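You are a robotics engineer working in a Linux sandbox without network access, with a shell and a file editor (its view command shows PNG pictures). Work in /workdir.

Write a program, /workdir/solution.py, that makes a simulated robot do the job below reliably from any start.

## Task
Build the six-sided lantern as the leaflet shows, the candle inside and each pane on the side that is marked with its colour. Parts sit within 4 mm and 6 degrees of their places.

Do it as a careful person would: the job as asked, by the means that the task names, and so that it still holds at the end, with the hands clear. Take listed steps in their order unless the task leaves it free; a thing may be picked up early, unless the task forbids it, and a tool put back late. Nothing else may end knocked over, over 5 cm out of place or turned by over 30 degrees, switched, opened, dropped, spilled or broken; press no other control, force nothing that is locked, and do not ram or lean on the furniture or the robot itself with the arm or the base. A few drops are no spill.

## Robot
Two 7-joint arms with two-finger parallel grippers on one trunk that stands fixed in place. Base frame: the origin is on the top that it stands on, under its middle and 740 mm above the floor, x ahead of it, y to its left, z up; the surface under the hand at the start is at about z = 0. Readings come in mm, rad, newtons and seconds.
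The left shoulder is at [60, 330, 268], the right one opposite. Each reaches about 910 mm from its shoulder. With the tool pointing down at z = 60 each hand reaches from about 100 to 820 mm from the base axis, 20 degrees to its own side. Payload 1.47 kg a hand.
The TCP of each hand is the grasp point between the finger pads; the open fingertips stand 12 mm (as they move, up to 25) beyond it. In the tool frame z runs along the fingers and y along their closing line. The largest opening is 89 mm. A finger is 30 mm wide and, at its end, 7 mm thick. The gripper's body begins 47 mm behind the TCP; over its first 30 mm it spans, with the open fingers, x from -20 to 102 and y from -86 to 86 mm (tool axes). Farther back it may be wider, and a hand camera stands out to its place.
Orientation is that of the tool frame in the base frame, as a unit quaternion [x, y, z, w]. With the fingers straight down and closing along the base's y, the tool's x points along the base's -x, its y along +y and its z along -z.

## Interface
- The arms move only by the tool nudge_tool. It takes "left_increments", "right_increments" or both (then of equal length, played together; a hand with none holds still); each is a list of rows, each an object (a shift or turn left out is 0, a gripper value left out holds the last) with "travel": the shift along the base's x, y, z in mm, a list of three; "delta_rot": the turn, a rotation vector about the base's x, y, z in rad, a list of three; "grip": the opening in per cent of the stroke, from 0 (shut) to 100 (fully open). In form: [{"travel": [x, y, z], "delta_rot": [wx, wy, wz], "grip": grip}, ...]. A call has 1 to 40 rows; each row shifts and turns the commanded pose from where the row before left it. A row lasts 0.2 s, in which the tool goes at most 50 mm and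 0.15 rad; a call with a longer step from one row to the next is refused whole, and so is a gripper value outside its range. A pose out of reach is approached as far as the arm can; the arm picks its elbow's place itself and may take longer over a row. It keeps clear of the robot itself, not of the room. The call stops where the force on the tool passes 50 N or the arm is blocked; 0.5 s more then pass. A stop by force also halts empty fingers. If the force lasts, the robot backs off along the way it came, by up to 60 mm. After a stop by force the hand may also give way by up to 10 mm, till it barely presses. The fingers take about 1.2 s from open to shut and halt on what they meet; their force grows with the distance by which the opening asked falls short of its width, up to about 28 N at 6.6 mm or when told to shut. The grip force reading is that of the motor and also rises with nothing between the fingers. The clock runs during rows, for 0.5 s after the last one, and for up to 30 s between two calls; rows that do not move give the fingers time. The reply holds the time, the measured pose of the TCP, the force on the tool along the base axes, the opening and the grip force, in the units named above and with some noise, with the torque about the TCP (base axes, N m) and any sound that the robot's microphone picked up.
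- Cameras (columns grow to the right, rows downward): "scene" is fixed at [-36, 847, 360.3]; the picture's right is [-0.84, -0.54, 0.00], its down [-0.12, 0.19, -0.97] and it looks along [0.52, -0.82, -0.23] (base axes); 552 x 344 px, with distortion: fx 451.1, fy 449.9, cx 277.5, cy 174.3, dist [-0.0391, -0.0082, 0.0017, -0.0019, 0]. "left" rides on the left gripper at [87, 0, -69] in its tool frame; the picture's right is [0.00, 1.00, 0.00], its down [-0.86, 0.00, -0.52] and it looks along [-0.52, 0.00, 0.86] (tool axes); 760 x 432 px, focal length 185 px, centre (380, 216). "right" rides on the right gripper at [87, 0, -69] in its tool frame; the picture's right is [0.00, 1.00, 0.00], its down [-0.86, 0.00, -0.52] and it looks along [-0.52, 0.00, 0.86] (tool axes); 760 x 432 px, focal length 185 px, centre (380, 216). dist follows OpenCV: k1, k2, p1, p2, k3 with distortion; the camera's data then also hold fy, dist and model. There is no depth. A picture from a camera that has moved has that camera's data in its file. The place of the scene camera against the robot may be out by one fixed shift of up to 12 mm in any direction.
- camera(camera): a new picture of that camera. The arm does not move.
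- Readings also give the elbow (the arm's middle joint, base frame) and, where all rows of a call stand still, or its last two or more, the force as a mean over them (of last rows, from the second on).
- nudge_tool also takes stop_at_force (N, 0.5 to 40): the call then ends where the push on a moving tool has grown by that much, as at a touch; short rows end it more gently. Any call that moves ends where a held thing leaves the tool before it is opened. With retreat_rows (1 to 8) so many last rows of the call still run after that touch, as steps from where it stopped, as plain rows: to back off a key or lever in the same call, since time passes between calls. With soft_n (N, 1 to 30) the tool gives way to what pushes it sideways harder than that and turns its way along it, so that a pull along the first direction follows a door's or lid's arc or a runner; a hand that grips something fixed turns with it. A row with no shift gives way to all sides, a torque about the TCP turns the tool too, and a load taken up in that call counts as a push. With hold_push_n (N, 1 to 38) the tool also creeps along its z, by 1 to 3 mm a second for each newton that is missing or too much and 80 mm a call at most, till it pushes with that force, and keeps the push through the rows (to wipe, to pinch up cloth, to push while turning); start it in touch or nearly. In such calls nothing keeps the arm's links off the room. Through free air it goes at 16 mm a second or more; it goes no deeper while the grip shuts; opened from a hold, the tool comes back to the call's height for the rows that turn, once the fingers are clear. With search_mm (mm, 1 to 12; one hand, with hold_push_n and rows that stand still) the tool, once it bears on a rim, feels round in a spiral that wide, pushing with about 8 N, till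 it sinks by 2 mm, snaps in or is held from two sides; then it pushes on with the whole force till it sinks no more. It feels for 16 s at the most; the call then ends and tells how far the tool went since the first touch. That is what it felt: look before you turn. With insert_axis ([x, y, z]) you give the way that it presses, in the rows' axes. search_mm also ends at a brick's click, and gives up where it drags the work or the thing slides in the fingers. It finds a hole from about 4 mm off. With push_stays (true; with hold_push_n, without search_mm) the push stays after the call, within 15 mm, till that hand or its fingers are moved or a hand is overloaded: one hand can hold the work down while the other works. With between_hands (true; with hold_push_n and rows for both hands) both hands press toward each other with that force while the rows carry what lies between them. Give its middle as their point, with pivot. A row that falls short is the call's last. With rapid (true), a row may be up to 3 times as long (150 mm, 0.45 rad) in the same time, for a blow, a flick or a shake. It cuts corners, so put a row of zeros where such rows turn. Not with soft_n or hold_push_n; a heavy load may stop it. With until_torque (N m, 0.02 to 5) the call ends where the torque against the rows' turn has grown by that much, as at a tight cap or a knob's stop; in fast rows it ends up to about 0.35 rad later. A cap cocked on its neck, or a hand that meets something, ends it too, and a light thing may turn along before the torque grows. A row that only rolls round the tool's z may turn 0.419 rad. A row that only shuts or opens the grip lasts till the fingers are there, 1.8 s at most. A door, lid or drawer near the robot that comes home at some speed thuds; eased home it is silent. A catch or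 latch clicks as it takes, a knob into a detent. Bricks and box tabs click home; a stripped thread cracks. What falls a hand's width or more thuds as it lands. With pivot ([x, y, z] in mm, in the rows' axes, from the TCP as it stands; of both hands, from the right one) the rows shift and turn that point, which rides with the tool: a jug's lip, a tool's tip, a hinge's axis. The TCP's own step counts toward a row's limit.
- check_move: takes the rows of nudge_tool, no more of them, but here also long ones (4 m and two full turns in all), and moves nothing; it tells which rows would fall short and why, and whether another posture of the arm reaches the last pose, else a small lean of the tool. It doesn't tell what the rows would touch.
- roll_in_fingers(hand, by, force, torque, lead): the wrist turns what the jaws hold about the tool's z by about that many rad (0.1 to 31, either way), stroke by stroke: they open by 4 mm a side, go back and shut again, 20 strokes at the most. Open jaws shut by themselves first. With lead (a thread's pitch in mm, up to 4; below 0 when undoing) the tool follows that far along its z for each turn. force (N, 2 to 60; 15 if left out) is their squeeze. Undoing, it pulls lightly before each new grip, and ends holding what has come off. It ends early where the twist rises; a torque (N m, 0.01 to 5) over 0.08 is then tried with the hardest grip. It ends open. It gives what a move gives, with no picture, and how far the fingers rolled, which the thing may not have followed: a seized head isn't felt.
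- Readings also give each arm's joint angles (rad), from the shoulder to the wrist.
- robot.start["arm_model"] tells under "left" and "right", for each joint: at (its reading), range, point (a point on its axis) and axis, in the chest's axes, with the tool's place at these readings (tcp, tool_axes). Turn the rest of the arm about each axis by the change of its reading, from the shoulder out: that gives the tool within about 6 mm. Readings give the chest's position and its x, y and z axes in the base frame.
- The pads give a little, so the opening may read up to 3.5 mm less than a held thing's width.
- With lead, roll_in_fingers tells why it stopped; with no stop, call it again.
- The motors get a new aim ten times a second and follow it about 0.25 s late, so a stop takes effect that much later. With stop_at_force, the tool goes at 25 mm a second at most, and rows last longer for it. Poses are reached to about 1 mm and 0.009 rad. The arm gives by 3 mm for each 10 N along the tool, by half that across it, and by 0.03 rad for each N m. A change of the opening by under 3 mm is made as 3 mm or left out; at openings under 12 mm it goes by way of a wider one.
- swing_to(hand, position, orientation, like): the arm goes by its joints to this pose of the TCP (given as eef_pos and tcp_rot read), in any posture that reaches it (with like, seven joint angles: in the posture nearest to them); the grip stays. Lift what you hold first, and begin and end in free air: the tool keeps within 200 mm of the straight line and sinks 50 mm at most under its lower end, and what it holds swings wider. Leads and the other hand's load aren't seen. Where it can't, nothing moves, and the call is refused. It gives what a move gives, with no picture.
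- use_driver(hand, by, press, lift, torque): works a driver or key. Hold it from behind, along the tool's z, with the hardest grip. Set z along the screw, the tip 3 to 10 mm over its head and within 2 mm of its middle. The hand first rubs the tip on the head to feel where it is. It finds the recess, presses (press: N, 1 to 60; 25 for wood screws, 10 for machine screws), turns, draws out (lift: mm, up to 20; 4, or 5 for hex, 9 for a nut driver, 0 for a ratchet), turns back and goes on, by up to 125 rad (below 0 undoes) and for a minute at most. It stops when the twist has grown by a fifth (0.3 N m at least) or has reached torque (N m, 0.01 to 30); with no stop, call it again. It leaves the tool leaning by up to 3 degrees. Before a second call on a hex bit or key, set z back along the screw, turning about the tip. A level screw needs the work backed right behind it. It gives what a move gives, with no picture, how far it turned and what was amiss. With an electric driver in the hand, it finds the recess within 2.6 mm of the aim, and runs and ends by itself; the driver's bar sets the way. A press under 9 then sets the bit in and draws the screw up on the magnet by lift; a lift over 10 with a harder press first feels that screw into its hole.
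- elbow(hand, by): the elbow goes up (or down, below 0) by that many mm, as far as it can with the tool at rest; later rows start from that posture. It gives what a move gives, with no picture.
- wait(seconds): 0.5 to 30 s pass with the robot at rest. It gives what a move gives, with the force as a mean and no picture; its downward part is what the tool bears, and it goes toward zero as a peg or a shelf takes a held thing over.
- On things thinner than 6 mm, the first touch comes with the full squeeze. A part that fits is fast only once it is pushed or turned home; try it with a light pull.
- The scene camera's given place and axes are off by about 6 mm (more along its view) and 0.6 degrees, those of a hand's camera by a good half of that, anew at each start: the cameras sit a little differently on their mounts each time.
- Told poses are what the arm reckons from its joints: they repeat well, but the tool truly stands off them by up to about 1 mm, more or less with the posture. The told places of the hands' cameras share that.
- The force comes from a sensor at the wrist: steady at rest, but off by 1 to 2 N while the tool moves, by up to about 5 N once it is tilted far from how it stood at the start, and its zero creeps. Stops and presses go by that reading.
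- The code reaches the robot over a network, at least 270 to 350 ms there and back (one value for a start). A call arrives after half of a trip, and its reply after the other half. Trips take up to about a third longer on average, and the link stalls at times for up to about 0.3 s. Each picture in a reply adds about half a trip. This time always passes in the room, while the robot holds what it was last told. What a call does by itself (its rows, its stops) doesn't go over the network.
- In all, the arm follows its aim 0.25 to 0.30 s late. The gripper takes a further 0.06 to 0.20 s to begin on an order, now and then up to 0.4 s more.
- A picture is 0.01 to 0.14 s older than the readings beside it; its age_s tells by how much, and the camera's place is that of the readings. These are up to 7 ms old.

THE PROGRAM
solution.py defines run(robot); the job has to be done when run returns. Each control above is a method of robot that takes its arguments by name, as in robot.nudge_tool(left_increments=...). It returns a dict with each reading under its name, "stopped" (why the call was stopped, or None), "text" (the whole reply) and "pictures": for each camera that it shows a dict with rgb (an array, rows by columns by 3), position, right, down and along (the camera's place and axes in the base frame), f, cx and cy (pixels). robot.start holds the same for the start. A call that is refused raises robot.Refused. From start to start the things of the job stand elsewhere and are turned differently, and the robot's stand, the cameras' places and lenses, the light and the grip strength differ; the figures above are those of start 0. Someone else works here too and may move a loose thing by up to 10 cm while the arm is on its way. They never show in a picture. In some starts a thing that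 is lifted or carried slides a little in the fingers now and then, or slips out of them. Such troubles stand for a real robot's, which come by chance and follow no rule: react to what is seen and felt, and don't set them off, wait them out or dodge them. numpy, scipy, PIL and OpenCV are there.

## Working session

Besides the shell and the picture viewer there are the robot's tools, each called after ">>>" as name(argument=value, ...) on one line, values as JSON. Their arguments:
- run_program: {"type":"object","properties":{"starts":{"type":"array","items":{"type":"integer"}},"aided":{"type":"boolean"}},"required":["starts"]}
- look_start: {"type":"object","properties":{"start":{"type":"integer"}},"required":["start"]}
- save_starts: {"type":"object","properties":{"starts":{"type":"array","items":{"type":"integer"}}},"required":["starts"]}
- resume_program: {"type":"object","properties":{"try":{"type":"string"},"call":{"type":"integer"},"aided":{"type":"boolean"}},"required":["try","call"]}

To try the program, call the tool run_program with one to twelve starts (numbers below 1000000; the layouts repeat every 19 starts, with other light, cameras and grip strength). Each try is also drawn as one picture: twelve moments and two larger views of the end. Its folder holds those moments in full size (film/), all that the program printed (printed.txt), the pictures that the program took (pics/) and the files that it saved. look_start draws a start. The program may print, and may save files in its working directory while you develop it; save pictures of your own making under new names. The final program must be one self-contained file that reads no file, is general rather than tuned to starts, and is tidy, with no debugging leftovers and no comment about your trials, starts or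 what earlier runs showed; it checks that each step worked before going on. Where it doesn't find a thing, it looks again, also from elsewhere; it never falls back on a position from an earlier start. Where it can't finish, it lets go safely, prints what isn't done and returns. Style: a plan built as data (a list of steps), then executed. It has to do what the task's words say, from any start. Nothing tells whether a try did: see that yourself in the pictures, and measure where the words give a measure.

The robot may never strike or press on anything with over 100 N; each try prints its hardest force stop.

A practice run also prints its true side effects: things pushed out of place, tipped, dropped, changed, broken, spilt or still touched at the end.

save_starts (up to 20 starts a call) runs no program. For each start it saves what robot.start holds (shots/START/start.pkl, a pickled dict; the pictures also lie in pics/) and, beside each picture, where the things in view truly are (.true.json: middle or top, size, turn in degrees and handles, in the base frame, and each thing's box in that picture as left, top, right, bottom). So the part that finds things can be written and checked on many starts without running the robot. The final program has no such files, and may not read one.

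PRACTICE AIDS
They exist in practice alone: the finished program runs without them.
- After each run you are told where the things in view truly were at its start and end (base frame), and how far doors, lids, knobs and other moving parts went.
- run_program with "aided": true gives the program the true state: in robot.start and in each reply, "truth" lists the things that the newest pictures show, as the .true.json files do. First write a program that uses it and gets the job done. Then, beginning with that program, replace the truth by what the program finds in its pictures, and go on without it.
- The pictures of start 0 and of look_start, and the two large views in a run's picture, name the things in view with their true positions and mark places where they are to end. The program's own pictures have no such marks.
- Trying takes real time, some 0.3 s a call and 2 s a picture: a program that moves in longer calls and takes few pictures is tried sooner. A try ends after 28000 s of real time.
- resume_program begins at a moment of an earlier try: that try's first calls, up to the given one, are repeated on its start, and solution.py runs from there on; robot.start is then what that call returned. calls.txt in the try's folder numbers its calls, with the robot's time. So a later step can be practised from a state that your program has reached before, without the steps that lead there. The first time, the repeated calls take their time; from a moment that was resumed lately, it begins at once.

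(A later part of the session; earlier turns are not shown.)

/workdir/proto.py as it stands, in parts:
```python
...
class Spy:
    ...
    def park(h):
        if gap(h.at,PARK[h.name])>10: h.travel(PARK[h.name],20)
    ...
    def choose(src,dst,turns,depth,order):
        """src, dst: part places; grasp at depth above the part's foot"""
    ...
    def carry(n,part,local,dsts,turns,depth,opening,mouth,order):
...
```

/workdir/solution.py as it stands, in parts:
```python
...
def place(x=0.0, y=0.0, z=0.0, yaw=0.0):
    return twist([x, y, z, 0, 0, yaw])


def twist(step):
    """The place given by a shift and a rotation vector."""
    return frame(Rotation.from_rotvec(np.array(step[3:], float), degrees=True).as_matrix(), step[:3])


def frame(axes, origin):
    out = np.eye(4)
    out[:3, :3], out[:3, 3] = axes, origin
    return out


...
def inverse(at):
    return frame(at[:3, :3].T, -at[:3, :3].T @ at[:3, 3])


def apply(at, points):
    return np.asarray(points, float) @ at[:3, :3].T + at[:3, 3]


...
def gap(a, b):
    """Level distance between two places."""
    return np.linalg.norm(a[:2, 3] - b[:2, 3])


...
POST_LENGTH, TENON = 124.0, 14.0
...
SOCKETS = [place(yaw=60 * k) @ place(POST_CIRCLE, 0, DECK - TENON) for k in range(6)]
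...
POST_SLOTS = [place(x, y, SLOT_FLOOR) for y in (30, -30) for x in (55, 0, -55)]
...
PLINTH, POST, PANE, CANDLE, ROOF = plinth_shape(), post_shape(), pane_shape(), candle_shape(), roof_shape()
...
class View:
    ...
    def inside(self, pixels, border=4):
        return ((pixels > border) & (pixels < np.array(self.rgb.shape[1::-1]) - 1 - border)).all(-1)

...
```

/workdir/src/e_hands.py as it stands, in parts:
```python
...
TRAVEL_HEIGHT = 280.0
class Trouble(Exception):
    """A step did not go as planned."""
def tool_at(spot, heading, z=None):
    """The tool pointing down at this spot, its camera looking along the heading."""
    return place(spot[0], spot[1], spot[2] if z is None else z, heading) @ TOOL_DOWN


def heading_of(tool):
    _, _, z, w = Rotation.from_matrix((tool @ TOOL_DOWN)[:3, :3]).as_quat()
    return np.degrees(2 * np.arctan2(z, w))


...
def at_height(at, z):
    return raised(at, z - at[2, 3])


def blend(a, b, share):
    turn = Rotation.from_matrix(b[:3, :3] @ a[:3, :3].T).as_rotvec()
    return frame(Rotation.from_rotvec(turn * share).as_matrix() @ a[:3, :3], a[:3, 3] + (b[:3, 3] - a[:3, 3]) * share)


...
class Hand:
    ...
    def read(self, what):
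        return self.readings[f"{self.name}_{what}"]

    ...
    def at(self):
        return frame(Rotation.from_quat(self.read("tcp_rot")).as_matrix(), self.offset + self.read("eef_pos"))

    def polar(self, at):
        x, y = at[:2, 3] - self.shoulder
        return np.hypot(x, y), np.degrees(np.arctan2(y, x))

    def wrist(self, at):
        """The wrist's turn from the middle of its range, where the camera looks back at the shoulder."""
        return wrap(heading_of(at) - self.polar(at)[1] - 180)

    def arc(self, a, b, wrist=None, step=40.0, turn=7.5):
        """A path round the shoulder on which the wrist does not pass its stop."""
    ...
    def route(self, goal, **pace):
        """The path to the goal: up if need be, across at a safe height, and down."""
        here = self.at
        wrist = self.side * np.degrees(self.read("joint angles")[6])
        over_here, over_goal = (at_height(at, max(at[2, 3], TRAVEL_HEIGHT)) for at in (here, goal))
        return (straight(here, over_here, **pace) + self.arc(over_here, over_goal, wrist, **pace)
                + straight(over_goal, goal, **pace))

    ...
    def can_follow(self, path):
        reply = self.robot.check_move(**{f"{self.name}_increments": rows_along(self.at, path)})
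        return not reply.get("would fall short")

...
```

```bash
cd /workdir && cat src/c_vision.py src/e_hands.py
```

```text
# ---------------------------------------------------------------- seeing

CAMERA_IN_TOOL = frame(Rotation.from_euler("y", -31.1, degrees=True).as_matrix() @ place(yaw=90)[:3, :3], [87, 0, -69])
Fit = namedtuple("Fit", "at share count spread")


class View:
    """A picture of a hand camera. The mount is that camera's offset from its told place."""

    def __init__(self, picture, mount, opening):
        self.rgb = np.asarray(picture["rgb"], np.float32)
        self.focal = picture["f"]
        self.centre = np.array([picture["cx"], picture["cy"]]) - 0.5
        axes = Rotation.from_matrix(np.column_stack([picture[k] for k in ("right", "down", "along")])).as_matrix()
        self.told = frame(axes, picture["position"])
        self.tool = self.told @ inverse(CAMERA_IN_TOOL)
        self.mount = mount
        self.gripper = Shape().add(gripper_shape(opening), self.tool)

    @property
    def camera(self):
        return self.told @ self.mount

    def pixels(self, points):
        seen = apply(inverse(self.camera), points)
        return self.focal * seen[..., :2] / np.maximum(seen[..., 2:], 1.0) + self.centre

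    def sample(self, pixels, image=None):
        pixels = pixels.astype(np.float32)
        return cv2.remap(self.rgb if image is None else image, pixels[..., 0], pixels[..., 1], cv2.INTER_LINEAR)

    def inside(self, pixels, border=4):
        return ((pixels > border) & (pixels < np.array(self.rgb.shape[1::-1]) - 1 - border)).all(-1)

    def hidden(self, points, shape, margin):
        """Which points lie behind the shape's solids, grown by the margin."""
        eye = self.camera[:3, 3]
        out = np.zeros(len(points), bool)
        for _, faces in shape.solids:
            start = points @ faces[:, :3].T + faces[:, 3] - margin
            end = faces[:, :3] @ eye + faces[:, 3] - margin
            crossing = start / np.where(start == end, 1e-9, start - end)
            enter = np.where((start > 0) & (end <= 0), crossing, 0).max(1)
            leave = np.where((start <= 0) & (end > 0), crossing, 1).min(1)
            out |= (enter < leave) & ~((start > 0) & (end > 0)).any(1)
        return out

    def shows(self, points, own, others):
        free = self.inside(self.pixels(points)) & ~self.hidden(points, self.gripper, 1.0)
        return free & ~self.hidden(points, own, -0.4) & ~self.hidden(points, others, 1.5)


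class Probe:
    """The contrast across each visible edge point of a shape in one view, and how those points move with it."""
    STEP = 0.25

    def __init__(self, view, shape, at, others, reach):
        points, directions = shape.outline(apply(inverse(at), view.camera[:3, 3]))
        shown = view.shows(apply(at, points), Shape().add(shape, at), others)
        points, directions = points[shown], directions[shown]
        to_camera = inverse(view.camera) @ at
        seen, along = apply(to_camera, points), directions @ to_camera[:3, :3].T
        plane = np.cross(seen, along)
        plane /= np.linalg.norm(plane[:, :2], axis=1, keepdims=True) + 1e-9
        slope = plane * view.focal / seen[:, 2:]
        own = slope @ to_camera[:3, :3]
        self.by_place = np.hstack([own, np.radians(np.cross(points, own))])
        self.by_mount = -np.hstack([slope, np.radians(np.cross(seen, slope))])
        self.offsets = np.arange(-reach - 1.5, reach + 1.6, self.STEP)
        self.contrast = np.zeros((len(points), len(self.offsets)))
        if len(points):
            rays = view.pixels(apply(at, points))[:, None] + self.offsets[:, None] * plane[:, None, :2]
            change = gaussian_filter1d(view.sample(rays), 0.5 / self.STEP, axis=1, order=1) / self.STEP
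            self.contrast = np.linalg.norm(change, axis=2)

    def support(self, steps):
        """How well the edges would lie on contrast after each of these small steps of the shape."""
        peaks = self.contrast - gaussian_filter1d(self.contrast, 2.0 / self.STEP, axis=1, mode="nearest")
        peaks = np.maximum(peaks, 0)
        peaks = gaussian_filter1d(peaks / (peaks + 4), 0.6 / self.STEP, axis=1)
        index = np.rint((steps @ self.by_place.T - self.offsets[0]) / self.STEP).astype(int)
        return peaks[np.arange(len(peaks)), np.clip(index, 0, len(self.offsets) - 1)].sum(1)

    def nearest(self, reach):
        """The offset in pixels of the picture's edge from each point, and whether there is such an edge."""
        before, here, after = self.contrast[:, :-2], self.contrast[:, 1:-1], self.contrast[:, 2:]
        offsets = self.offsets[1:-1]
        merit = np.sqrt(here) * np.exp(-0.5 * (offsets / reach) ** 2) * ((here > before) & (here >= after) & (here > 5))
        pick = np.arange(len(merit)), merit.argmax(1)
        bend = np.minimum(before[pick] - 2 * here[pick] + after[pick], -1e-6)
        offset = offsets[pick[1]] + self.STEP * np.clip((before[pick] - after[pick]) / (2 * bend), -1, 1)
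        return offset, merit[pick] > 0


ON_TABLE = np.array([20, 20, 0, 0, 0, 20.0])


def snap(views, shape, at, others, span):
    """The place with the best edge support on a grid that reaches that far along and about each own axis."""
    axes = [np.linspace(-s, s, 13) if s else [0.0] for s in span]
    steps = np.stack(np.meshgrid(*axes), -1).reshape(-1, 6)
    support = sum(Probe(view, shape, at, others, 16).support(steps) for view in views)
    return at @ twist(steps[np.argmax(support)])


def fit(views, shape, at, others, freedom=ON_TABLE, mount_freedom=np.zeros(6), reaches=(2.5, 1.5, 1.0, 1.0)):
    """Moves the shape, and the camera's mount if that is given freedom, till its edges lie on those in the views."""
    freedom = np.r_[freedom, mount_freedom]
    free = freedom > 0
    prior, total = np.diag(1 / freedom[free] ** 2), np.zeros(free.sum())
    for reach in reaches:
        probes = [Probe(view, shape, at, others, 2 * reach) for view in views]
        offset, found = np.hstack([probe.nearest(reach) for probe in probes])
        slopes = np.vstack([np.hstack([probe.by_place, probe.by_mount]) for probe in probes])[:, free]
        step = np.zeros(12)
        for _ in range(6):
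            miss = offset - slopes @ step[free]
            weight = found / (1 + (miss / (0.4 * reach)) ** 2)
            information = (slopes.T * weight) @ slopes + prior
            step[free] = np.linalg.solve(information, (slopes.T * weight) @ offset - prior @ total)
        total += step[free]
        at = at @ twist(step[:6])
        for view in views:
            view.mount = view.mount @ twist(step[6:])
    spread = np.zeros(12)
    spread[free] = np.sqrt(np.diag(np.linalg.inv(information)))
    return Fit(at, (found * (abs(miss) < 0.8)).sum() / max(1, len(miss)), len(miss), spread[:6])


# ---------------------------------------------------------------- moving

TOOL_DOWN = np.diag([-1.0, 1.0, -1.0, 1.0])
STROKE = 89.0
TRAVEL_HEIGHT = 280.0


class Trouble(Exception):
    """A step did not go as planned."""


def tool_at(spot, heading, z=None):
    """The tool pointing down at this spot, its camera looking along the heading."""
    return place(spot[0], spot[1], spot[2] if z is None else z, heading) @ TOOL_DOWN


def heading_of(tool):
    _, _, z, w = Rotation.from_matrix((tool @ TOOL_DOWN)[:3, :3]).as_quat()
    return np.degrees(2 * np.arctan2(z, w))


def raised(at, by):
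    return place(z=by) @ at


def at_height(at, z):
    return raised(at, z - at[2, 3])


def blend(a, b, share):
    turn = Rotation.from_matrix(b[:3, :3] @ a[:3, :3].T).as_rotvec()
    return frame(Rotation.from_rotvec(turn * share).as_matrix() @ a[:3, :3], a[:3, 3] + (b[:3, 3] - a[:3, 3]) * share)


def straight(a, b, step=40.0, turn=7.0):
    change = untwist(inverse(a) @ b)
    count = int(max(1, np.ceil(np.linalg.norm(change[:3]) / step), np.ceil(np.linalg.norm(change[3:]) / turn)))
    return [blend(a, b, (k + 1) / count) for k in range(count)]


def rows_along(start, path):
    return [{"travel": (b[:3, 3] - a[:3, 3]).tolist(),
             "delta_rot": Rotation.from_matrix(b[:3, :3] @ a[:3, :3].T).as_rotvec().tolist()}
            for a, b in zip([start] + path, path)]


class Hand:
    """One arm with its gripper and camera. Its places are those that its camera reckons with."""

    def __init__(self, robot, name, readings):
        self.robot, self.name, self.readings = robot, name, readings
        self.side = 1 if name == "left" else -1
        self.shoulder = np.add(robot.start["arm_model"][name]["point"][0], robot.start["chest position"])[:2]
        self.mount = np.eye(4)
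        self.offset = np.zeros(3)

    def read(self, what):
        return self.readings[f"{self.name}_{what}"]

    @property
    def at(self):
        return frame(Rotation.from_quat(self.read("tcp_rot")).as_matrix(), self.offset + self.read("eef_pos"))

    def polar(self, at):
        x, y = at[:2, 3] - self.shoulder
        return np.hypot(x, y), np.degrees(np.arctan2(y, x))

    def wrist(self, at):
        """The wrist's turn from the middle of its range, where the camera looks back at the shoulder."""
        return wrap(heading_of(at) - self.polar(at)[1] - 180)

    def arc(self, a, b, wrist=None, step=40.0, turn=7.5):
        """A path round the shoulder on which the wrist does not pass its stop."""
        ends = np.array([[*self.polar(at), at[2, 3], self.wrist(at)] for at in (a, b)])
        if wrist is not None:
            ends[0, 3] = wrist + wrap(ends[0, 3] - wrist)
        leans = [at @ inverse(tool_at(at[:3, 3], heading_of(at))) for at in (a, b)]
        radius, azimuth, z, wrist = ends[1] - ends[0]
        length = np.linalg.norm([radius, np.radians(azimuth) * ends[:, 0].max(), z])
        angle = np.hypot(azimuth + wrist, np.linalg.norm(untwist(inverse(leans[0]) @ leans[1])[3:]))
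        count = int(max(1, np.ceil(length / step), np.ceil(angle / turn)))
        path = []
        for share in (np.arange(count) + 1) / count:
            radius, azimuth, z, wrist = ends[0] + (ends[1] - ends[0]) * share
            spot = np.r_[self.shoulder + radius * place(yaw=azimuth)[:2, 0], z]
            upright = tool_at(spot, azimuth + wrist + 180)
            path.append(frame(blend(*leans, share)[:3, :3] @ upright[:3, :3], spot))
        return path

    def route(self, goal, **pace):
        """The path to the goal: up if need be, across at a safe height, and down."""
        here = self.at
        wrist = self.side * np.degrees(self.read("joint angles")[6])
        over_here, over_goal = (at_height(at, max(at[2, 3], TRAVEL_HEIGHT)) for at in (here, goal))
        return (straight(here, over_here, **pace) + self.arc(over_here, over_goal, wrist, **pace)
                + straight(over_goal, goal, **pace))

    def send(self, rows, opening=None, **options):
        """Plays the rows, and returns why they were stopped, if they were."""
        if opening is not None:
            rows = [dict(row, grip=float(np.clip(100 * opening / STROKE, 0, 100))) for row in rows]
        for first in range(0, len(rows), 40):
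            reply = self.robot.nudge_tool(**{f"{self.name}_increments": rows[first:first + 40]}, **options)
            self.readings.update(reply)
            if reply["stopped"]:
                return reply["stopped"]
        return None

    def follow(self, path, opening=None):
        stopped = self.send(rows_along(self.at, path) + [{"travel": [0, 0, 0]}] * 2, opening)
        miss = untwist(inverse(path[-1]) @ self.at)
        if stopped or np.linalg.norm(miss[:3]) > 8 or np.linalg.norm(miss[3:]) > 4:
            raise Trouble(f"the {self.name} arm did not get there ({stopped or 'out of reach'})")

    def travel(self, goal, opening=None):
        self.follow(self.route(goal), opening)

    def glide(self, goal, opening=None, step=25.0):
        self.follow(straight(self.at, goal, step), opening)

    def settle(self, goal, within=0.3):
        """Comes to the goal as closely as the joints allow."""
        for attempt in range(5):
            miss = untwist(inverse(self.at) @ goal)
            if np.linalg.norm(miss[:2]) < within + 0.04 * attempt and abs(miss[2]) < 1 and abs(miss[3:]).max() < 0.35:
                return
            self.glide(goal, step=12)

    def shift(self, by, step, opening=None, **options):
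        """A straight move from the commanded place, which leaves a sideways press as it is."""
        count = int(max(1, np.ceil(np.linalg.norm(by) / step)))
        return self.send([{"travel": (np.array(by, float) / count).tolist()}] * count, opening, **options)

    def grip(self, opening):
        self.send([{}], opening)
        return self.read("opening")

    def can_follow(self, path):
        reply = self.robot.check_move(**{f"{self.name}_increments": rows_along(self.at, path)})
        return not reply.get("would fall short")

    def look(self):
        view = View(self.robot.camera(camera=self.name)["pictures"][self.name], self.mount, self.read("opening"))
        self.offset = view.tool[:3, 3] - self.read("eef_pos")
        return view
```

```bash
cd /workdir && cat proto.py dev.py layouts.py
```

```text
import pickle
LOG=[]
class Spy:
    def __init__(s,robot): s.r=robot; s.start=robot.start; s.Refused=robot.Refused; s.n=0; s.last=robot.start; s.tag=''
    def __getattr__(s,name):
        def call(**kw):
            r=getattr(s.r,name)(**kw); s.n+=1
            if name=='camera':
                h=kw['camera']; p=dict(r['pictures'][h])
                pickle.dump(dict(p=p,hand=h,read={k:v for k,v in s.last.items() if k not in('pictures','text','truth')},truth=r.get('truth'),tag=s.tag,mount=s.H[h].mount),open(f'p{s.n:03d}.pkl','wb'))
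                s.truth=r.get('truth')
            elif name=='check_move': 
                if r.get('would fall short') or s.n<40: print('   check',r['text'][:250])
            else:
                s.last=r
                if r['stopped'] and 'as was asked' not in r['stopped']: print(f'   [{s.n}] stopped',r['stopped'][:90])
                if 'sound' in r['text'] or 'heard' in r['text']: print('   SOUND',[l for l in r['text'].split('\n') if 'sound' in l or 'heard' in l])
                LOG.append(r['left_elbow']+r['right_elbow'])
            return r
        return call
def ps(at): return '%.2f %.2f %.2f yaw %.2f'%(*at[:3,3],yaw_of(at))
def run(robot):
    np.set_printoptions(precision=2,suppress=True,linewidth=200)
    robot=Spy(robot); rd=dict(robot.start)
    H={n:Hand(robot,n,rd) for n in('left','right')}; L,R=H['left'],H['right']; robot.H=H
    PARK={'left':tool_at([100,800,330],-90),'right':tool_at([390,-330,330],180)}
    T=list(robot.start['truth'])
    def park(h):
        if gap(h.at,PARK[h.name])>10: h.travel(PARK[h.name],20)
    for h,y in((L,330),(R,-200)):
        h.travel(tool_at([450,y,330],180),89); robot.tag='survey'; h.look(); T+=robot.truth
    def true(name):
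        t=[t for t in T if t['name']==name][-1]; return place(*t['centre'][:2],0,t['yaw'])
    def mean(name):
        c={tuple(t['centre']):t for t in T if name in t['name'] and 'holder' not in t['name']}
        return place(*np.mean([k[:2] for k in c],0),0,list(c.values())[0]['yaw'])
    W=dict(plinth=true('lantern plinth'),posts=mean('post'),panes=mean('pane'),candle=true('flameless votive'),roof=true('lantern roof'))
    inside=dict(plinth=[],posts=[(POST,s) for s in POST_SLOTS],panes=[(GL,s) for s in PANE_SLOTS],candle=[],roof=[])
    base=dict(plinth=PLINTH,posts=POST_HOLDER,panes=PANE_HOLDER,candle=CANDLE,roof=ROOF)
    def shape(n):
        s=Shape().add(base[n],np.eye(4))
        for a,b in inside[n]: s.add(a,b)
        return s
    def others(n,held=None):
        s=Shape()
        for k in W:
            if k!=n: s.add(shape(k),W[k])
        if held: s.add(*held)
        return s
    def see(h,n,tag,held=None):
        robot.tag=tag; v=h.look(); o=others(n,held and (held[0],v.tool@held[1])); s=shape(n)
        name=dict(plinth='lantern plinth',candle='flameless votive',roof='lantern roof',posts='post holder',panes='pane holder')[n]
        for t in robot.truth:
            if t['name']==name and np.hypot(*(W[n][:2,3]-t['centre'][:2]))>5: print('MOVED',name,t['centre']); W[n]=place(*t['centre'][:2],0,t['yaw'])
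        fr=np.array([20,20,0,0,0,20.*(n!='candle')])
        f=fit([v],s,snap([v],s,W[n],o,fr*.25),o,fr); W[n]=f.at
        print(f'  [{robot.n}] {tag} {n} {ps(f.at)} share {f.share:.2f} of {f.count} off {h.offset}'); return v
    for h,o in((R,L),(L,R)):
        park(o); vs=[]
        for i,(w,z) in enumerate(((100,260),(100,170),(0,170),(-100,170))):
            hd=h.polar(W['plinth'])[1]+180+w*(-h.side)
            g=tool_at(W['plinth'][:3,3]+30*place(yaw=hd)[:3,0],hd,z)
            if i==0: h.travel(g,89)
            else: h.follow(h.arc(h.at,g))
            robot.tag='calib'; vs.append(h.look())
        f=fit(vs,PLINTH,W['plinth'],others('plinth'),mount_freedom=np.array([3,3,3,.6,.6,.6]),reaches=(6,4,2.5,1.5,1,1))
        h.mount=vs[0].mount; W['plinth']=f.at; print('calib',h.name,untwist(h.mount),ps(f.at),f.share)
    def choose(src,dst,turns,depth,order):
        """src, dst: part places; grasp at depth above the part's foot"""
        for h in order:
            c=[]
            for t in turns:
                g=tool_at([0,0,depth],t)
                for d in dst:
                    a,b=src@g,d@g
                    c.append((max(abs(h.wrist(a)),abs(h.wrist(b))),t,d,a,b))
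            c.sort(key=lambda x:x[0])
            if not 170<h.polar(src)[0]<800: continue
            park(H['left' if h is R else 'right'])
            for cost,t,d,a,b in c[:4]:
                if cost>135: break
                ua,ub=at_height(a,TRAVEL_HEIGHT),at_height(b,TRAVEL_HEIGHT)
                if h.can_follow(h.route(a,step=150,turn=45)+[ua]+h.arc(ua,ub,step=150,turn=45)+[b]):
                    print(' chose',h.name,t,round(h.wrist(a)),round(h.wrist(b))); return h,tool_at([0,0,depth],t),d
        raise Trouble('no way')
    def carry(n,part,local,dsts,turns,depth,opening,mouth,order):
        h,g,d=choose(W[n]@local,[W['plinth']@d for d in dsts],turns,depth,order); d=inverse(W['plinth'])@d
        h.travel(at_height(W[n]@local@g,max(200,(local@g)[2,3]+70)),opening); see(h,n,'pick_hi')
        h.glide(raised(W[n]@local@g,48 if n!='candle' else 55)); see(h,n,'pick_mid')
        h.glide(W[n]@local@g,step=12); h.settle(W[n]@local@g)
        w=h.grip(0); robot.tag='gripped'; v=h.look(); held=inverse(v.tool)@W[n]@local
        print('  grip',w,h.read('gripper_force'),h.read('ft_force'),untwist(held@g))
        held=inverse(g)@twist([0,0,0,0,0,0]); held[0,3]=(inverse(v.tool)@W[n]@local@place(z=depth))[0,3]; held[2,3]=(inverse(v.tool)@W[n]@local)[2,3]
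        if n in('candle','roof'): del W[n]
        else: inside[n]=[x for x in inside[n] if x[1] is not local]
        h.shift([0,0,25],5)
        goal=lambda:W['plinth']@d@inverse(held)
        def slide():
            key=dict(candle='votive',roof='roof',posts='post',panes='pane')[n]
            t=min((t for t in robot.truth if t['name'].endswith(key)),key=lambda t:np.linalg.norm(h.at[:3,3]-t['centre']-[0,0,30]),default=None)
            if t is None: print('   NOT SEEN'); return
            c=apply(inverse(h.at),t['centre']); dz=c[2]+t['size'][2]/2-held[2,3]
            print('   true in hand',c,'tilt',t['tilt'],'dyaw',round(wrap(t['yaw']-yaw_of(h.at@held),180),1),'slide',round(dz,1),'op',h.read('opening'))
            if np.linalg.norm(c[:2])>15 or dz>40: raise Trouble('dropped %s'%t)
            if abs(dz)>1.5: held[2,3]+=dz
        if n=='roof':
            h.travel(at_height(goal(),265)@place(0,120,0)); see(h,'plinth','aside',(part,held)); slide(); h.glide(raised(goal(),mouth+10))
            robot.tag='place_roof'; h.look(); slide()
        else:
            h.travel(at_height(goal(),TRAVEL_HEIGHT)); see(h,'plinth','place_hi',(part,held)); slide()
            h.glide(raised(goal(),mouth+12)); see(h,'plinth','place_mid',(part,held)); slide()
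        for dx,dy in((0,0),(0,1),(0,-1),(1,0),(-1,0)):
            h.settle(raised(goal(),mouth+3)@place(dx,dy)); print('  aim miss',untwist(inverse(h.at)@goal()),end='')
            st=h.shift([0,0,-12],1.5,stop_at_force=4)
            if not st: st=h.shift([0,0,-(mouth-9+3)],1.5 if mouth<20 else 4,stop_at_force=4)
            short=h.at[2,3]-goal()[2,3]
            print('  short',round(short,2),'F',h.read('ft_force'),h.read('moment'),'miss',untwist(inverse(h.at)@goal()))
            if short<3: break
            robot.tag='stuck'; h.look()
            h.shift([0,0,mouth+3-short],5)
        else: raise Trouble('stuck')
        h.grip(opening); h.shift([0,0,50],10); inside['plinth'].append((GL if part is PANE else part,d))
        h.glide(raised(h.at,15)); see(h,'plinth','after')
    try:
        near=lambda at:sorted(H.values(),key=lambda h:h.polar(at)[0])
        print('CANDLE'); 
        ca=W['candle']; ob=np.vstack([apply(W['posts'],[s[:3,3] for s in POST_SLOTS]),apply(W['panes'],[s[:3,3] for s in PANE_SLOTS]),[[60,330,0],[60,-330,0],[0,0,0],[max(ca[0,3]+70,490),ca[1,3],0]]])[:,:2]
        def clear(t):
            p=apply(ca@tool_at([0,0,0],t),[(0,75,0),(0,-75,0),(95,0,0),(-20,0,0),(50,0,0),(0,40,0),(0,-40,0)])[:,:2]; return np.linalg.norm(p[:,None]-ob,axis=2).min()
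        ts=sorted(range(0,360,15),key=lambda t:-clear(t)); ts=[t for t in ts if clear(t)>min(55,clear(ts[0])-5)]
        carry('candle',CANDLE,np.eye(4),[place(0,0,RECESS_FLOOR,a) for a in range(0,360,45)],ts,42,62,DECK-RECESS_FLOOR,near(ca))
        for k in range(6):
            print('POST',k); carry('posts',POST,POST_SLOTS[k],[SOCKETS[k]],[-90,-60,-120,0,90,120,60,180],POST_LENGTH-15,36,TENON,[L,R])
        slots=dict(orange=[0,5],green=[1,2],blue=[3,4])
        for k in (2,1,0,5,4,3):
            c=SIDE_COLOURS[k]; print('PANE',k,c)
            carry('panes',PANE,PANE_SLOTS[slots[c].pop(0)],[SIDES[k],SIDES[k]@place(yaw=180)],[0,180],PANE_HEIGHT-13,22,POST_TOP-DECK,[R,L])
        print('ROOF'); carry('roof',ROOF,np.eye(4),[place(0,0,POST_TOP-ROOF_SKIRT,a) for a in range(0,360,60)],[t for t in range(0,360,15) if 60<abs(wrap(t+yaw_of(W['roof'])))<100],95,45,ROOF_SKIRT,[L,R])
        park(L); park(R)
    except Trouble as e: print('TROUBLE',e)
    print('elbows',np.min(LOG,0),np.max(LOG,0))
GL=Shape().solid(block([-25.5,25.5],[-2,2],[0,16]),block([-25.5,25.5],[-5,5],[108]))
import pickle,glob,sys,os,json
for f in sorted(glob.glob('/workdir/src/[a-y]_*.py')): exec(compile(open(f).read(),f,'exec'))
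np.set_printoptions(precision=2,suppress=True,linewidth=200)
def pose_str(at): return '%.2f %.2f %.2f yaw %.2f lean %.2f'%(*at[:3,3],yaw_of(at),lean_of(at))
def draw(view,items,others=None,k=2,grip=False):
    m=cv2.resize(view.rgb[...,::-1].astype(np.uint8),None,fx=k,fy=k,interpolation=cv2.INTER_CUBIC)
    for shape,at in items:
        p,_=shape.outline(apply(inverse(at),view.camera[:3,3])); p=apply(at,p)
        ok=view.shows(p,Shape().add(shape,at),others or Shape())
        for q in view.pixels(p[ok]): cv2.circle(m,tuple(np.rint(((q+.5)*k-.5)*4).astype(int).tolist()),2,(255,255,0),-1,cv2.LINE_AA,2)
    if grip:
        for c,_ in view.gripper.solids[2:]:
            cv2.polylines(m,[cv2.convexHull(np.rint(view.pixels(c)*k).astype(np.int32))],True,(0,0,255))
    return m
def crop(view,m,pts,k,size=(500,400)):
    q=view.pixels(np.atleast_2d(pts)).mean(0)*k
    return cv2.getRectSubPix(m,size,(float(round(q[0]))+.5,float(round(q[1]))+.5))
def tile(ims,n,name='/workdir/v.png'):
    ims=list(ims)
    while len(ims)%n: ims.append(ims[0]*0)
    cv2.imwrite(name,np.vstack([np.hstack(ims[i:i+n]) for i in range(0,len(ims),n)]))
def LV(run,n,mount=None):
    r=pickle.load(open(glob.glob(f'/workdir/runs/{run:03d}_*/p{n:03d}.pkl')[0],'rb'))
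    v=View(r['p'],r.get('mount',np.eye(4)) if mount is None else twist(mount),r['read'][r['hand']+'_opening']); v.rec=r; return v
def ortho(v,at,hw,hh,s):
    j,i=np.meshgrid(np.arange(-hw,hw,s),np.arange(hh,-hh,-s))
    q=v.pixels(apply(at,np.stack([j,i,0*j],-1))).astype(np.float32)
    return cv2.remap(v.rgb[...,::-1].astype(np.uint8),q[...,0],q[...,1],cv2.INTER_CUBIC)
import json,pickle,numpy as np,cv2
def things(s):
    out=[]
    for c in ['scene','left','right']:
        for t in json.load(open(f'shots/{s}/pics/000_{c}.true.json'))['things']:
            if not any(o['name']==t['name'] and o['centre']==t['centre'] for o in out): out.append(t)
    return out
if __name__=='__main__':
    tiles=[]
    for s in range(19):
        st=pickle.load(open(f'shots/{s}/start.pkl','rb'))
        print('==',s,st['left_eef_pos'],st['right_eef_pos'],st['left_tcp_rot'],st['right_tcp_rot'],st['chest position'],st['pictures']['scene']['position'],st['pictures']['scene']['rgb'].shape,st['pictures']['left']['rgb'].shape,st['pictures']['left']['f'])
        im=np.full((400,560,3),255,np.uint8)
        P=lambda x,y:(int(280-y*.5),int(390-x*.5))
        seen=set()
        T=things(s)
        for t in T:
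            if t['name'] not in seen: print('  ',t['name'],t['centre'],t['size'],t['yaw'],t['tilt'],t['foot_top_z'],sum(u['name']==t['name'] for u in T),{k:v for k,v in t.items() if k not in 'name centre size yaw tilt foot_top_z box'})
            seen.add(t['name'])
            a=np.radians(t['yaw']);R=np.array([[np.cos(a),-np.sin(a)],[np.sin(a),np.cos(a)]])
            pts=[P(*(np.array(t['centre'][:2])+R@np.array([i*t['size'][0]/2,j*t['size'][1]/2]))) for i,j in[(1,1),(1,-1),(-1,-1),(-1,1)]]
            col={'blue':(255,0,0),'gree':(0,160,0),'oran':(0,128,255)}.get(t['name'][:4],(0,0,0))
            cv2.polylines(im,[np.array(pts)],True,col,1)
            if t['name'] in('lantern plinth','lantern roof','flameless votive'):cv2.putText(im,t['name'].split()[1],P(t['centre'][0],t['centre'][1]+40),0,.4,(0,0,200))
        for y in(330,-330):cv2.circle(im,P(60,y),8,(0,0,0))
        cv2.putText(im,str(s),(5,25),0,.8,(0,0,0));cv2.rectangle(im,(0,0),(559,399),(0,0,0))
        tiles.append(im)
    tiles.append(tiles[0]*0)
    cv2.imwrite('layouts.png',np.vstack([np.hstack(tiles[i:i+4]) for i in range(0,20,4)]))
```

View /workdir/layouts.png

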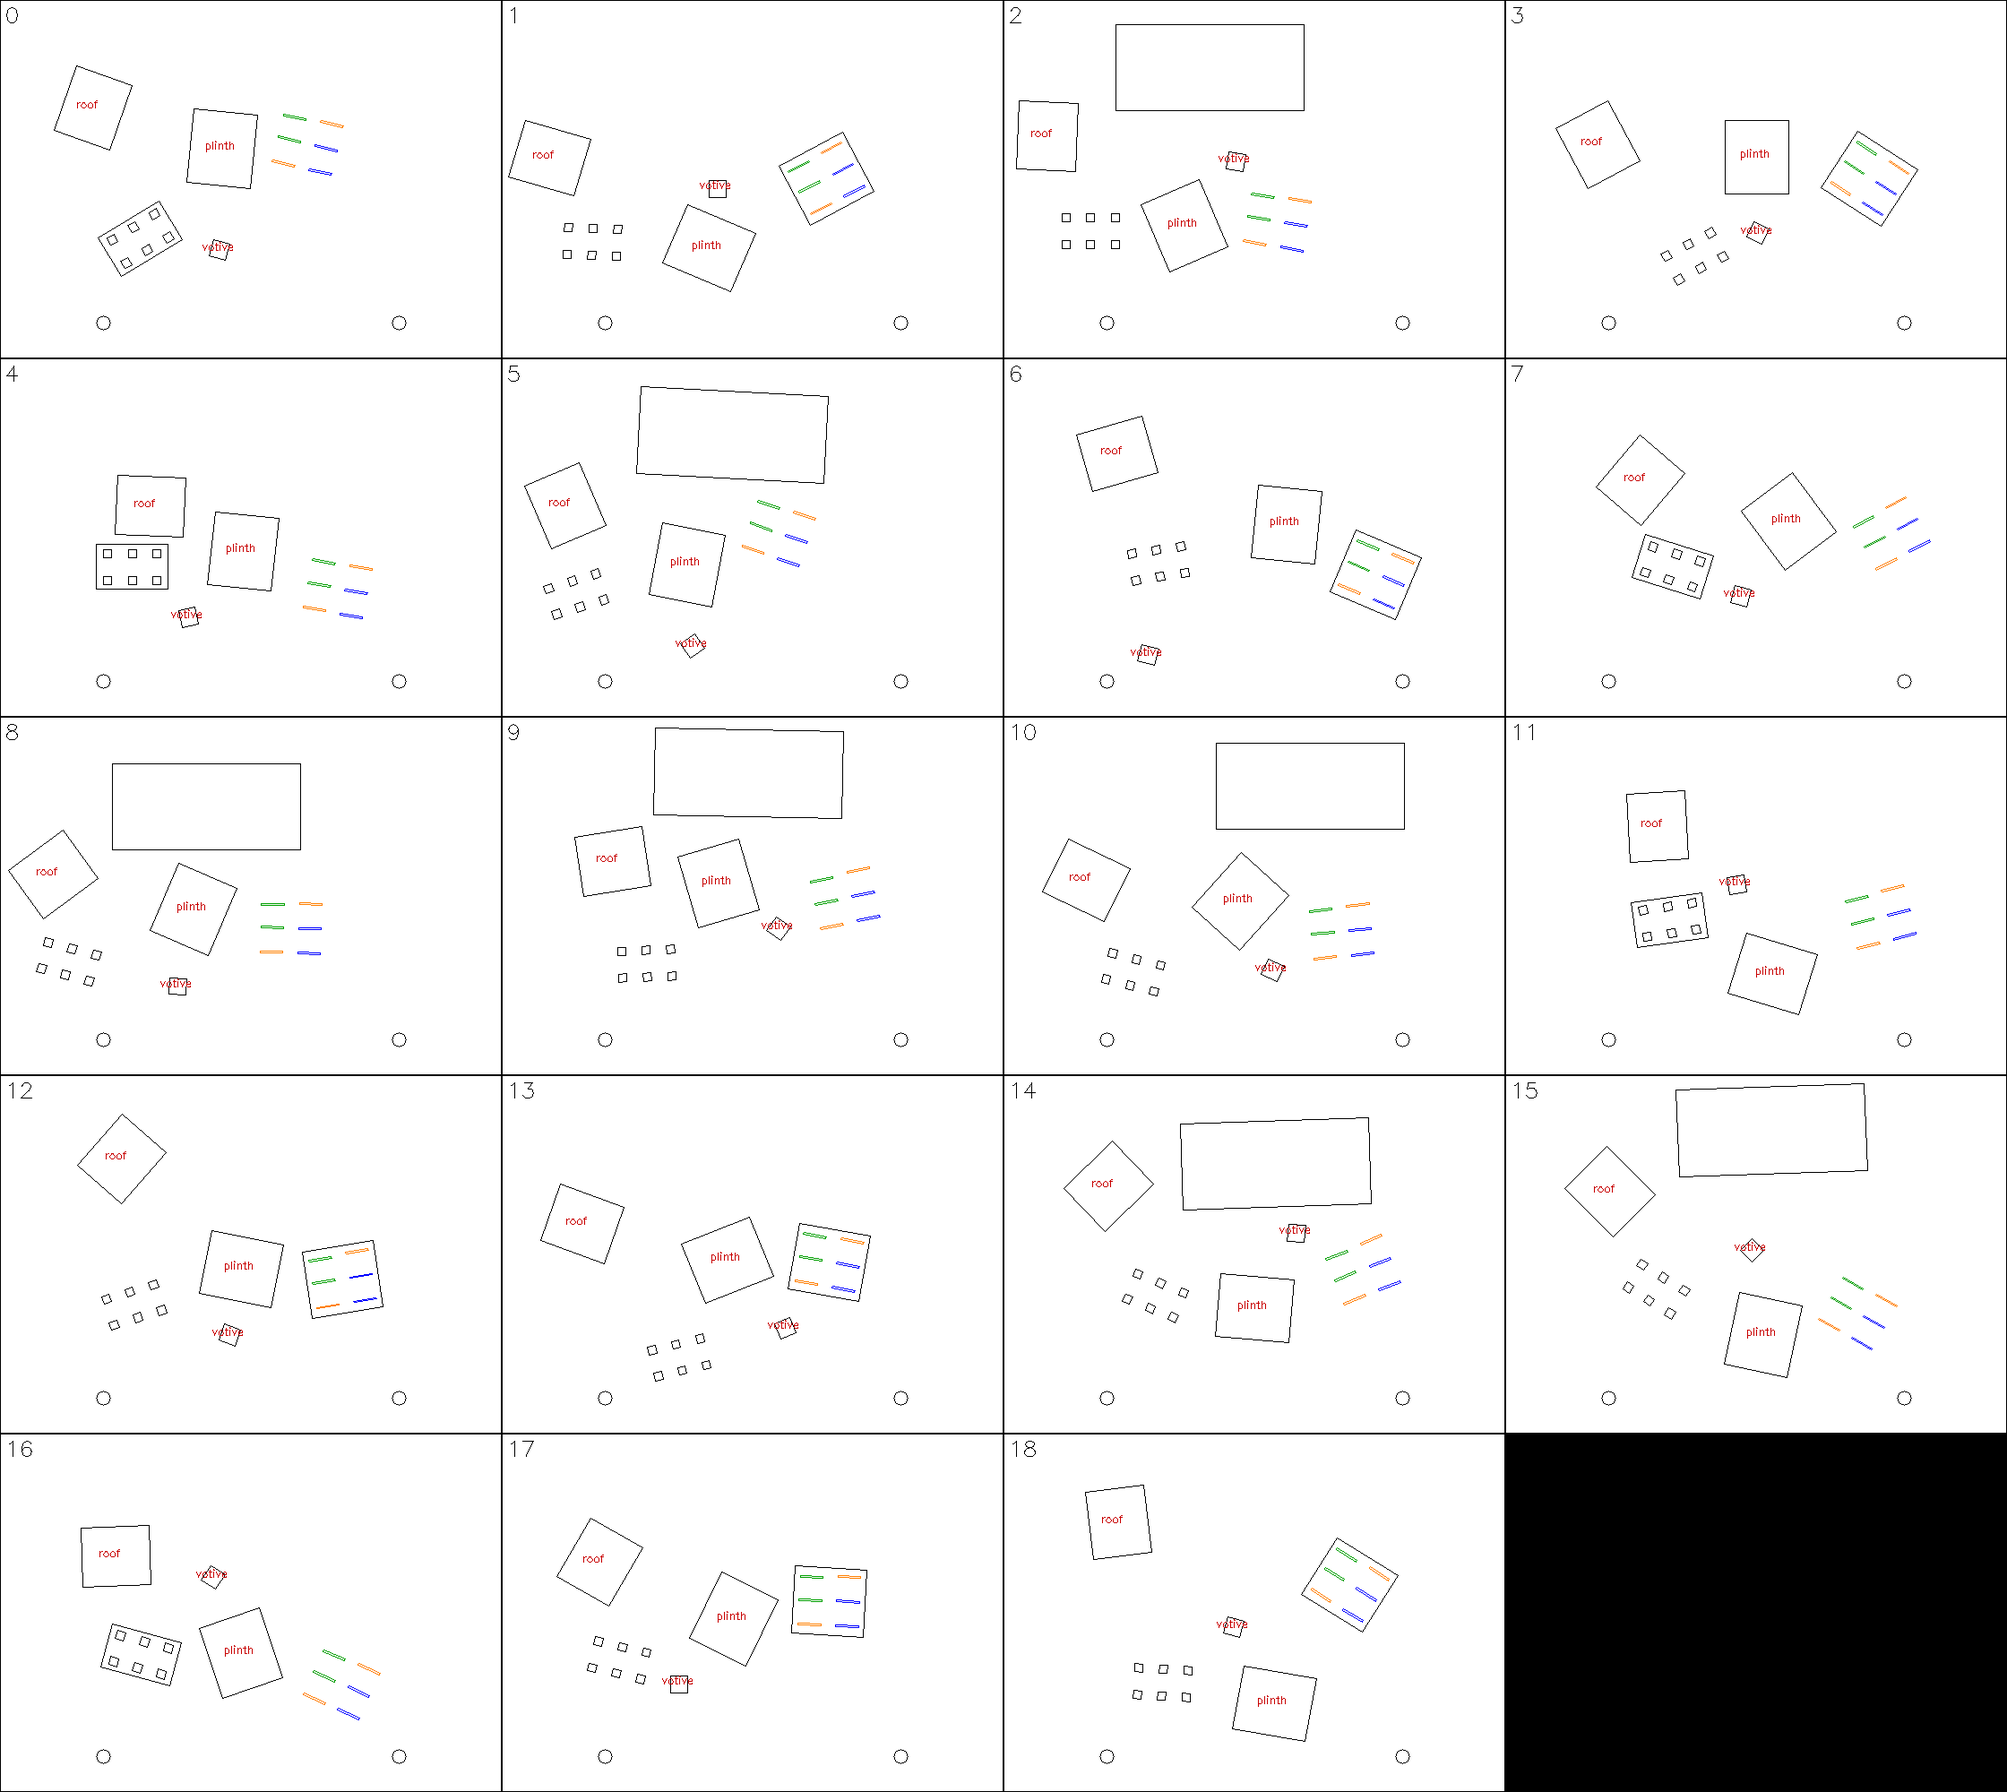

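```bash
cd /workdir && cat runs/007_start0/printed.txt | head -120; ls runs/007_start0 | head -80; cat runs/007_start0/calls.txt | tail -30
```

```text
calib right [-2.43  3.65  3.23  0.02 -0.2  -0.01] 448.44 62.62 0.00 yaw -5.57 0.9392361111111112
calib left [-0.03 -0.35 -4.99 -0.01 -0.48 -0.26] 447.84 64.27 0.00 yaw -5.94 0.8929398148148148
CANDLE
   check every row is in reach
 chose left 240 11 -2
  [25] pick_hi candle 221.69 69.94 0.00 yaw -107.00 share 0.90 of 58 off [-0.63 -0.04  0.39]
  [27] pick_mid candle 221.39 70.00 0.00 yaw -107.00 share 0.89 of 56 off [-0.5  -0.06  0.21]
  grip 37.6 27.1 [-0.1, 0.0, 0.3] [-0.16  0.05  0.29  0.25  0.06  0.16]
  [38] place_hi plinth 448.02 64.35 0.00 yaw -5.94 share 0.83 of 432 off [-0.91 -0.34  0.25]
   true in hand [ 0.58 -0.18  7.96] tilt 1 dyaw 0.4 slide -0.3 op 37.6
  [40] place_mid plinth 447.67 64.35 0.00 yaw -5.97 share 0.91 of 282 off [-0.66 -0.13  0.46]
   true in hand [ 0.91 -0.34  8.36] tilt 0 dyaw -0.1 slide 0.1 op 37.6
  aim miss [ 0.3   0.13 16.77 -0.11 -0.33  0.23]  short -0.43 F [0.0, -0.1, 0.1] [0.02, 0.04, -0.01] miss [ 0.27  0.44 -0.43 -0.07 -0.22  0.23]
  [49] after plinth 447.63 64.51 0.00 yaw -5.92 share 0.89 of 468 off [-0.58 -0.08  0.35]
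POST 0
 chose left 180 -34 25
  [52] pick_hi posts 247.18 247.16 0.00 yaw -59.46 share 0.84 of 429 off [-0.39 -0.2   0.61]
  [54] pick_mid posts 246.96 247.14 0.00 yaw -59.29 share 0.79 of 382 off [-0.83  0.12  0.3 ]
  grip 18.0 27.8 [-0.1, 0.2, 0.2] [-0.33  0.09  0.2  -0.28  0.2  -0.34]
  [61] place_hi plinth 447.83 65.18 0.00 yaw -6.08 share 0.85 of 405 off [-0.83 -0.4   0.31]
   true in hand [ 0.07  0.01 46.81] tilt 1 dyaw 1.1 slide -0.4 op 18.0
  [63] place_mid plinth 447.57 64.74 0.00 yaw -5.89 share 0.86 of 259 off [-0.76 -0.42  0.38]
   true in hand [ 0.2  -0.54 47.48] tilt 0 dyaw 1.0 slide 0.3 op 18.0
  aim miss [-0.77 -0.36 16.78  0.01  0.11 -0.06]  short -0.02 F [-0.3, 0.4, 0.5] [-0.03, 0.01, 0.0] miss [-0.61 -0.38 -0.02 -0.11  0.12 -0.06]
  [74] after plinth 447.98 64.87 0.00 yaw -6.33 share 0.84 of 452 off [-0.61 -0.32  0.16]
POST 1
 chose left 180 -42 81
  [77] pick_hi posts 246.72 246.43 0.00 yaw -59.61 share 0.80 of 481 off [-0.52 -0.18  0.66]
  [79] pick_mid posts 246.61 246.65 0.00 yaw -59.56 share 0.78 of 440 off [-0.28 -0.44  0.53]
  grip 18.0 28.3 [0.1, 0.3, 0.2] [-0.24 -0.14  0.01  0.05  0.47 -0.13]
  [90] place_hi plinth 447.24 64.75 0.00 yaw -6.06 share 0.83 of 428 off [-0.68 -0.5   0.09]
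   true in hand [ 0.34  0.15 47.09] tilt 1 dyaw 1.3 slide 0.1 op 18.0
  [92] place_mid plinth 447.02 64.51 0.00 yaw -6.10 share 0.74 of 256 off [-0.69 -0.36  0.51]
   true in hand [-0.08  0.19 46.81] tilt 1 dyaw 1.3 slide -0.2 op 18.0
  aim miss [-0.08 -0.22 16.6  -0.26 -0.   -0.15]  short 0.4 F [-0.2, 0.1, 0.7] [-0.04, 0.02, -0.01] miss [-0.34 -0.47  0.4  -0.26 -0.   -0.15]
  [100] after plinth 447.29 64.21 0.00 yaw -6.09 share 0.80 of 458 off [-0.63 -0.78  0.11]
POST 2
 chose left -60 67 -96
  [103] pick_hi posts 246.32 246.56 0.00 yaw -59.25 share 0.89 of 343 off [-0.94 -0.79  0.53]
  [105] pick_mid posts 246.51 246.38 0.00 yaw -59.41 share 0.90 of 306 off [-0.64 -0.77  0.44]
  grip 17.6 28.2 [0.1, 0.3, 0.1] [-0.13  0.11  0.29  0.2  -0.2  -0.06]
  [111] place_hi plinth 447.81 63.81 0.00 yaw -5.78 share 0.83 of 580 off [-0.18 -0.25  0.37]
   true in hand [-0.8  -0.71 47.67] tilt 1 dyaw 0.1 slide 0.4 op 18.0
  [113] place_mid plinth 447.72 64.11 0.00 yaw -5.70 share 0.81 of 532 off [-0.47 -0.24  0.29]
   true in hand [-0.72 -0.62 46.79] tilt 1 dyaw 0.1 slide -0.5 op 18.0
  aim miss [ 0.44  0.44 16.6   0.15 -0.05 -0.19]  short 0.3 F [-0.5, 0.6, 0.4] [-0.08, 0.0, -0.01] miss [ 0.69 -0.05  0.3  -0.36  0.2  -0.19]
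  [124] after plinth 447.69 64.13 0.00 yaw -5.78 share 0.82 of 609 off [-0.28  0.02  0.03]
POST 3
 chose left -90 68 -57
  [127] pick_hi posts 246.79 246.63 0.00 yaw -59.32 share 0.85 of 382 off [-0.76 -0.31  0.59]
  [129] pick_mid posts 247.37 246.60 0.00 yaw -59.19 share 0.79 of 382 off [-0.68 -0.79  0.4 ]
  grip 18.0 27.9 [0.0, 0.0, 0.1] [ 0.42  0.22 -1.05  0.23  0.3  -0.27]
  [139] place_hi plinth 448.33 63.60 0.00 yaw -5.78 share 0.77 of 634 off [-0.66 -0.02  0.29]
   true in hand [ 0.7  -0.51 45.6 ] tilt 1 dyaw 0.8 slide -0.4 op 18.0
  [141] place_mid plinth 448.40 63.92 0.00 yaw -6.04 share 0.88 of 499 off [-0.19 -0.23  0.4 ]
   true in hand [ 0.67 -1.09 45.4 ] tilt 0 dyaw 0.7 slide -0.5 op 18.0
  aim miss [-0.1   0.54 17.06 -0.01 -0.16 -0.12]  short 0.16 F [-0.3, 0.3, 0.2] [-0.03, 0.0, -0.01] miss [-0.08  0.24  0.16 -0.01 -0.16 -0.12]
  [152] after plinth 448.30 63.94 0.00 yaw -6.08 share 0.78 of 624 off [-0.4  -0.07  0.03]
POST 4
 chose left -120 32 -24
  [155] pick_hi posts 247.10 246.47 0.00 yaw -59.42 share 0.96 of 295 off [-0.96 -0.13  0.29]
  [157] pick_mid posts 247.18 246.11 0.00 yaw -59.31 share 0.91 of 280 off [-0.76 -0.48  0.45]
  grip 17.6 28.0 [0.2, 0.3, 0.1] [-0.12  0.02 -0.34  0.19 -0.16 -0.26]
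  [167] place_hi plinth 448.53 64.05 0.00 yaw -5.90 share 0.78 of 586 off [-0.71 -0.29  0.04]
   true in hand [-0.27 -0.85 45.94] tilt 0 dyaw 0.2 slide -0.7 op 17.6
  [169] place_mid plinth 448.40 64.74 0.00 yaw -5.99 share 0.81 of 456 off [-0.8  -0.26  0.42]
   true in hand [ 0.11 -0.41 46.82] tilt 0 dyaw 0.7 slide 0.2 op 17.6
  aim miss [ 0.39  0.82 16.86  0.16  0.03  0.33]  short 0.06 F [-0.1, 0.1, 0.4] [-0.1, 0.04, -0.01] miss [-0.27  0.13  0.06  0.25 -0.03  0.33]
  [180] after plinth 448.42 64.47 0.00 yaw -6.16 share 0.79 of 607 off [-0.74 -0.1   0.23]
POST 5
 chose right -60 -17 14
   [183] stopped stopped in row 25 (left hand): the arm was blocked (arm near the other arm); the commanded
TROUBLE the right arm did not get there (stopped in row 25 (left hand): the arm was blocked (arm near the other arm); the commanded pose is now the measured one)
elbows [-179.1  248.1  443.   -21.  -435.2  502.9] [ 178.9  444.1  565.2  179.1 -152.9  565. ]
calls.txt
film
film.png
p002.pkl
p004.pkl
p007.pkl
p009.pkl
p011.pkl
p013.pkl
p016.pkl
p018.pkl
p020.pkl
p022.pkl
p025.pkl
p027.pkl
p035.pkl
p038.pkl
p040.pkl
p049.pkl
p052.pkl
p054.pkl
p058.pkl
p061.pkl
p063.pkl
p074.pkl
p077.pkl
p079.pkl
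p087.pkl
p090.pkl
p092.pkl
p100.pkl
p103.pkl
p105.pkl
p108.pkl
p111.pkl
p113.pkl
p124.pkl
p127.pkl
p129.pkl
p136.pkl
p139.pkl
p141.pkl
p152.pkl
p155.pkl
p157.pkl
p164.pkl
p167.pkl
p169.pkl
p180.pkl
pics
printed.txt
solution.py
154 284.9 s nudge_tool
155 285.2 s camera
156 287.1 s nudge_tool
157 287.4 s camera
158 289.8 s nudge_tool
159 291.3 s nudge_tool
160 292.7 s nudge_tool
161 294.2 s nudge_tool
162 295.6 s nudge_tool
163 297.3 s nudge_tool
164 297.6 s camera
165 299.6 s nudge_tool
166 303.7 s nudge_tool
167 304.0 s camera
168 306.7 s nudge_tool
169 307.0 s camera
170 308.7 s nudge_tool
171 310.1 s nudge_tool
172 311.6 s nudge_tool
173 313.1 s nudge_tool
174 314.5 s nudge_tool
175 316.9 s nudge_tool
176 319.2 s nudge_tool
177 320.6 s nudge_tool
178 322.5 s nudge_tool
179 323.9 s nudge_tool
180 324.2 s camera
181 331.9 s nudge_tool
182 332.2 s check_move
183 338.3 s nudge_tool
```

```bash
cd /workdir && python - <<'E'
import re
s=open('src/e_hands.py').read()
s=s.replace("leans = [at @ inverse(tool_at(at[:3, 3], heading_of(at))) for at in (a, b)]","leans = [inverse(tool_at(at[:3, 3], heading_of(at))) @ at for at in (a, b)]")
s=s.replace("""            upright = tool_at(spot, azimuth + wrist + 180)
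            path.append(frame(blend(*leans, share)[:3, :3] @ upright[:3, :3], spot))
""","""            path.append(tool_at(spot, azimuth + wrist + 180) @ blend(*leans, share))
""")
open('src/e_hands.py','w').write(s)
p=open('proto.py').read()
a=p.index("    def choose("); b=p.index("    def carry(")
p=p[:a]+'''    def choose(src,dst,turns,depth,order):
        for h in order:
            park(H['left' if h is R else 'right'])
            for tilt in ((0,) if h.polar(src)[0]>190 else (-8,-14,-20)):
                c=[]
                for t in turns:
                    g=tool_at([0,0,depth],t)@twist([0,0,0,0,tilt,0])
                    for d in dst:
                        a,b=src@g,d@g
                        if tilt and abs(h.wrist(a))>50: continue
                        c.append((max(abs(h.wrist(a)),abs(h.wrist(b))),g,d,a,b))
                c.sort(key=lambda x:x[0])
                for cost,g,d,a,b in c[:3]:
                    if cost>135: break
                    ua,ub=at_height(a,TRAVEL_HEIGHT),at_height(b,TRAVEL_HEIGHT)
                    if h.can_follow(h.route(a,step=150,turn=45)+[ua]+h.arc(ua,ub,step=150,turn=45)+[b]):
                        print(' chose',h.name,round(heading_of(g)),'tilt',tilt,'r',round(h.polar(src)[0]),round(h.wrist(a)),round(h.wrist(b))); return h,g,d
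        raise Trouble('no way')
'''+p[b:]
p=p.replace("held=inverse(g)@twist([0,0,0,0,0,0]); held[0,3]=(inverse(v.tool)@W[n]@local@place(z=depth))[0,3]; held[2,3]=(inverse(v.tool)@W[n]@local)[2,3]",
"held=inverse(g); held[:3,3]+=(inverse(v.tool)@W[n]@local@g)[:3,3]*[1,0,1]")
p=p.replace("c=apply(inverse(h.at),t['centre']); dz=c[2]+t['size'][2]/2-held[2,3]","c=apply(inverse(h.at@held),t['centre']); dz=t['size'][2]/2-c[2]")
p=p.replace("if abs(dz)>1.5: held[2,3]+=dz","if abs(dz)>1.5: held[:]=held@place(z=-dz)")
p=p.replace("""        for k in range(6):
            print('POST',k); carry('posts',POST,POST_SLOTS[k],[SOCKETS[k]],[-90,-60,-120,0,90,120,60,180],POST_LENGTH-15,36,TENON,[L,R])
""","""        for k in sorted(range(6),key=lambda k:L.polar(W['posts']@POST_SLOTS[k])[0]):
            print('POST',k); carry('posts',POST,POST_SLOTS[k],[s for s in SOCKETS if not any(p is POST and gap(s,d)<5 for p,d in inside['plinth'])],[-90,-60,-120,0,90,120,60,180],POST_LENGTH-15,36,TENON,[L,R])
""")
p=p.replace("if r.get('would fall short') or s.n<40","if r.get('would fall short')")
p=p.replace("""print(f'  [{robot.n}] {tag}""","""tag!='pick_hi' and print(f'  [{robot.n}] {tag}""").replace(" off {h.offset}'","'")
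p=p.replace("PARK={'left':tool_at([100,800,330],-90)","PARK={'left':tool_at([380,450,330],200)")
open('proto.py','w').write(p)
E
cat src/[a-y]_*.py proto.py > solution.py; python -c "import solution"
```

```text
(no output)
```

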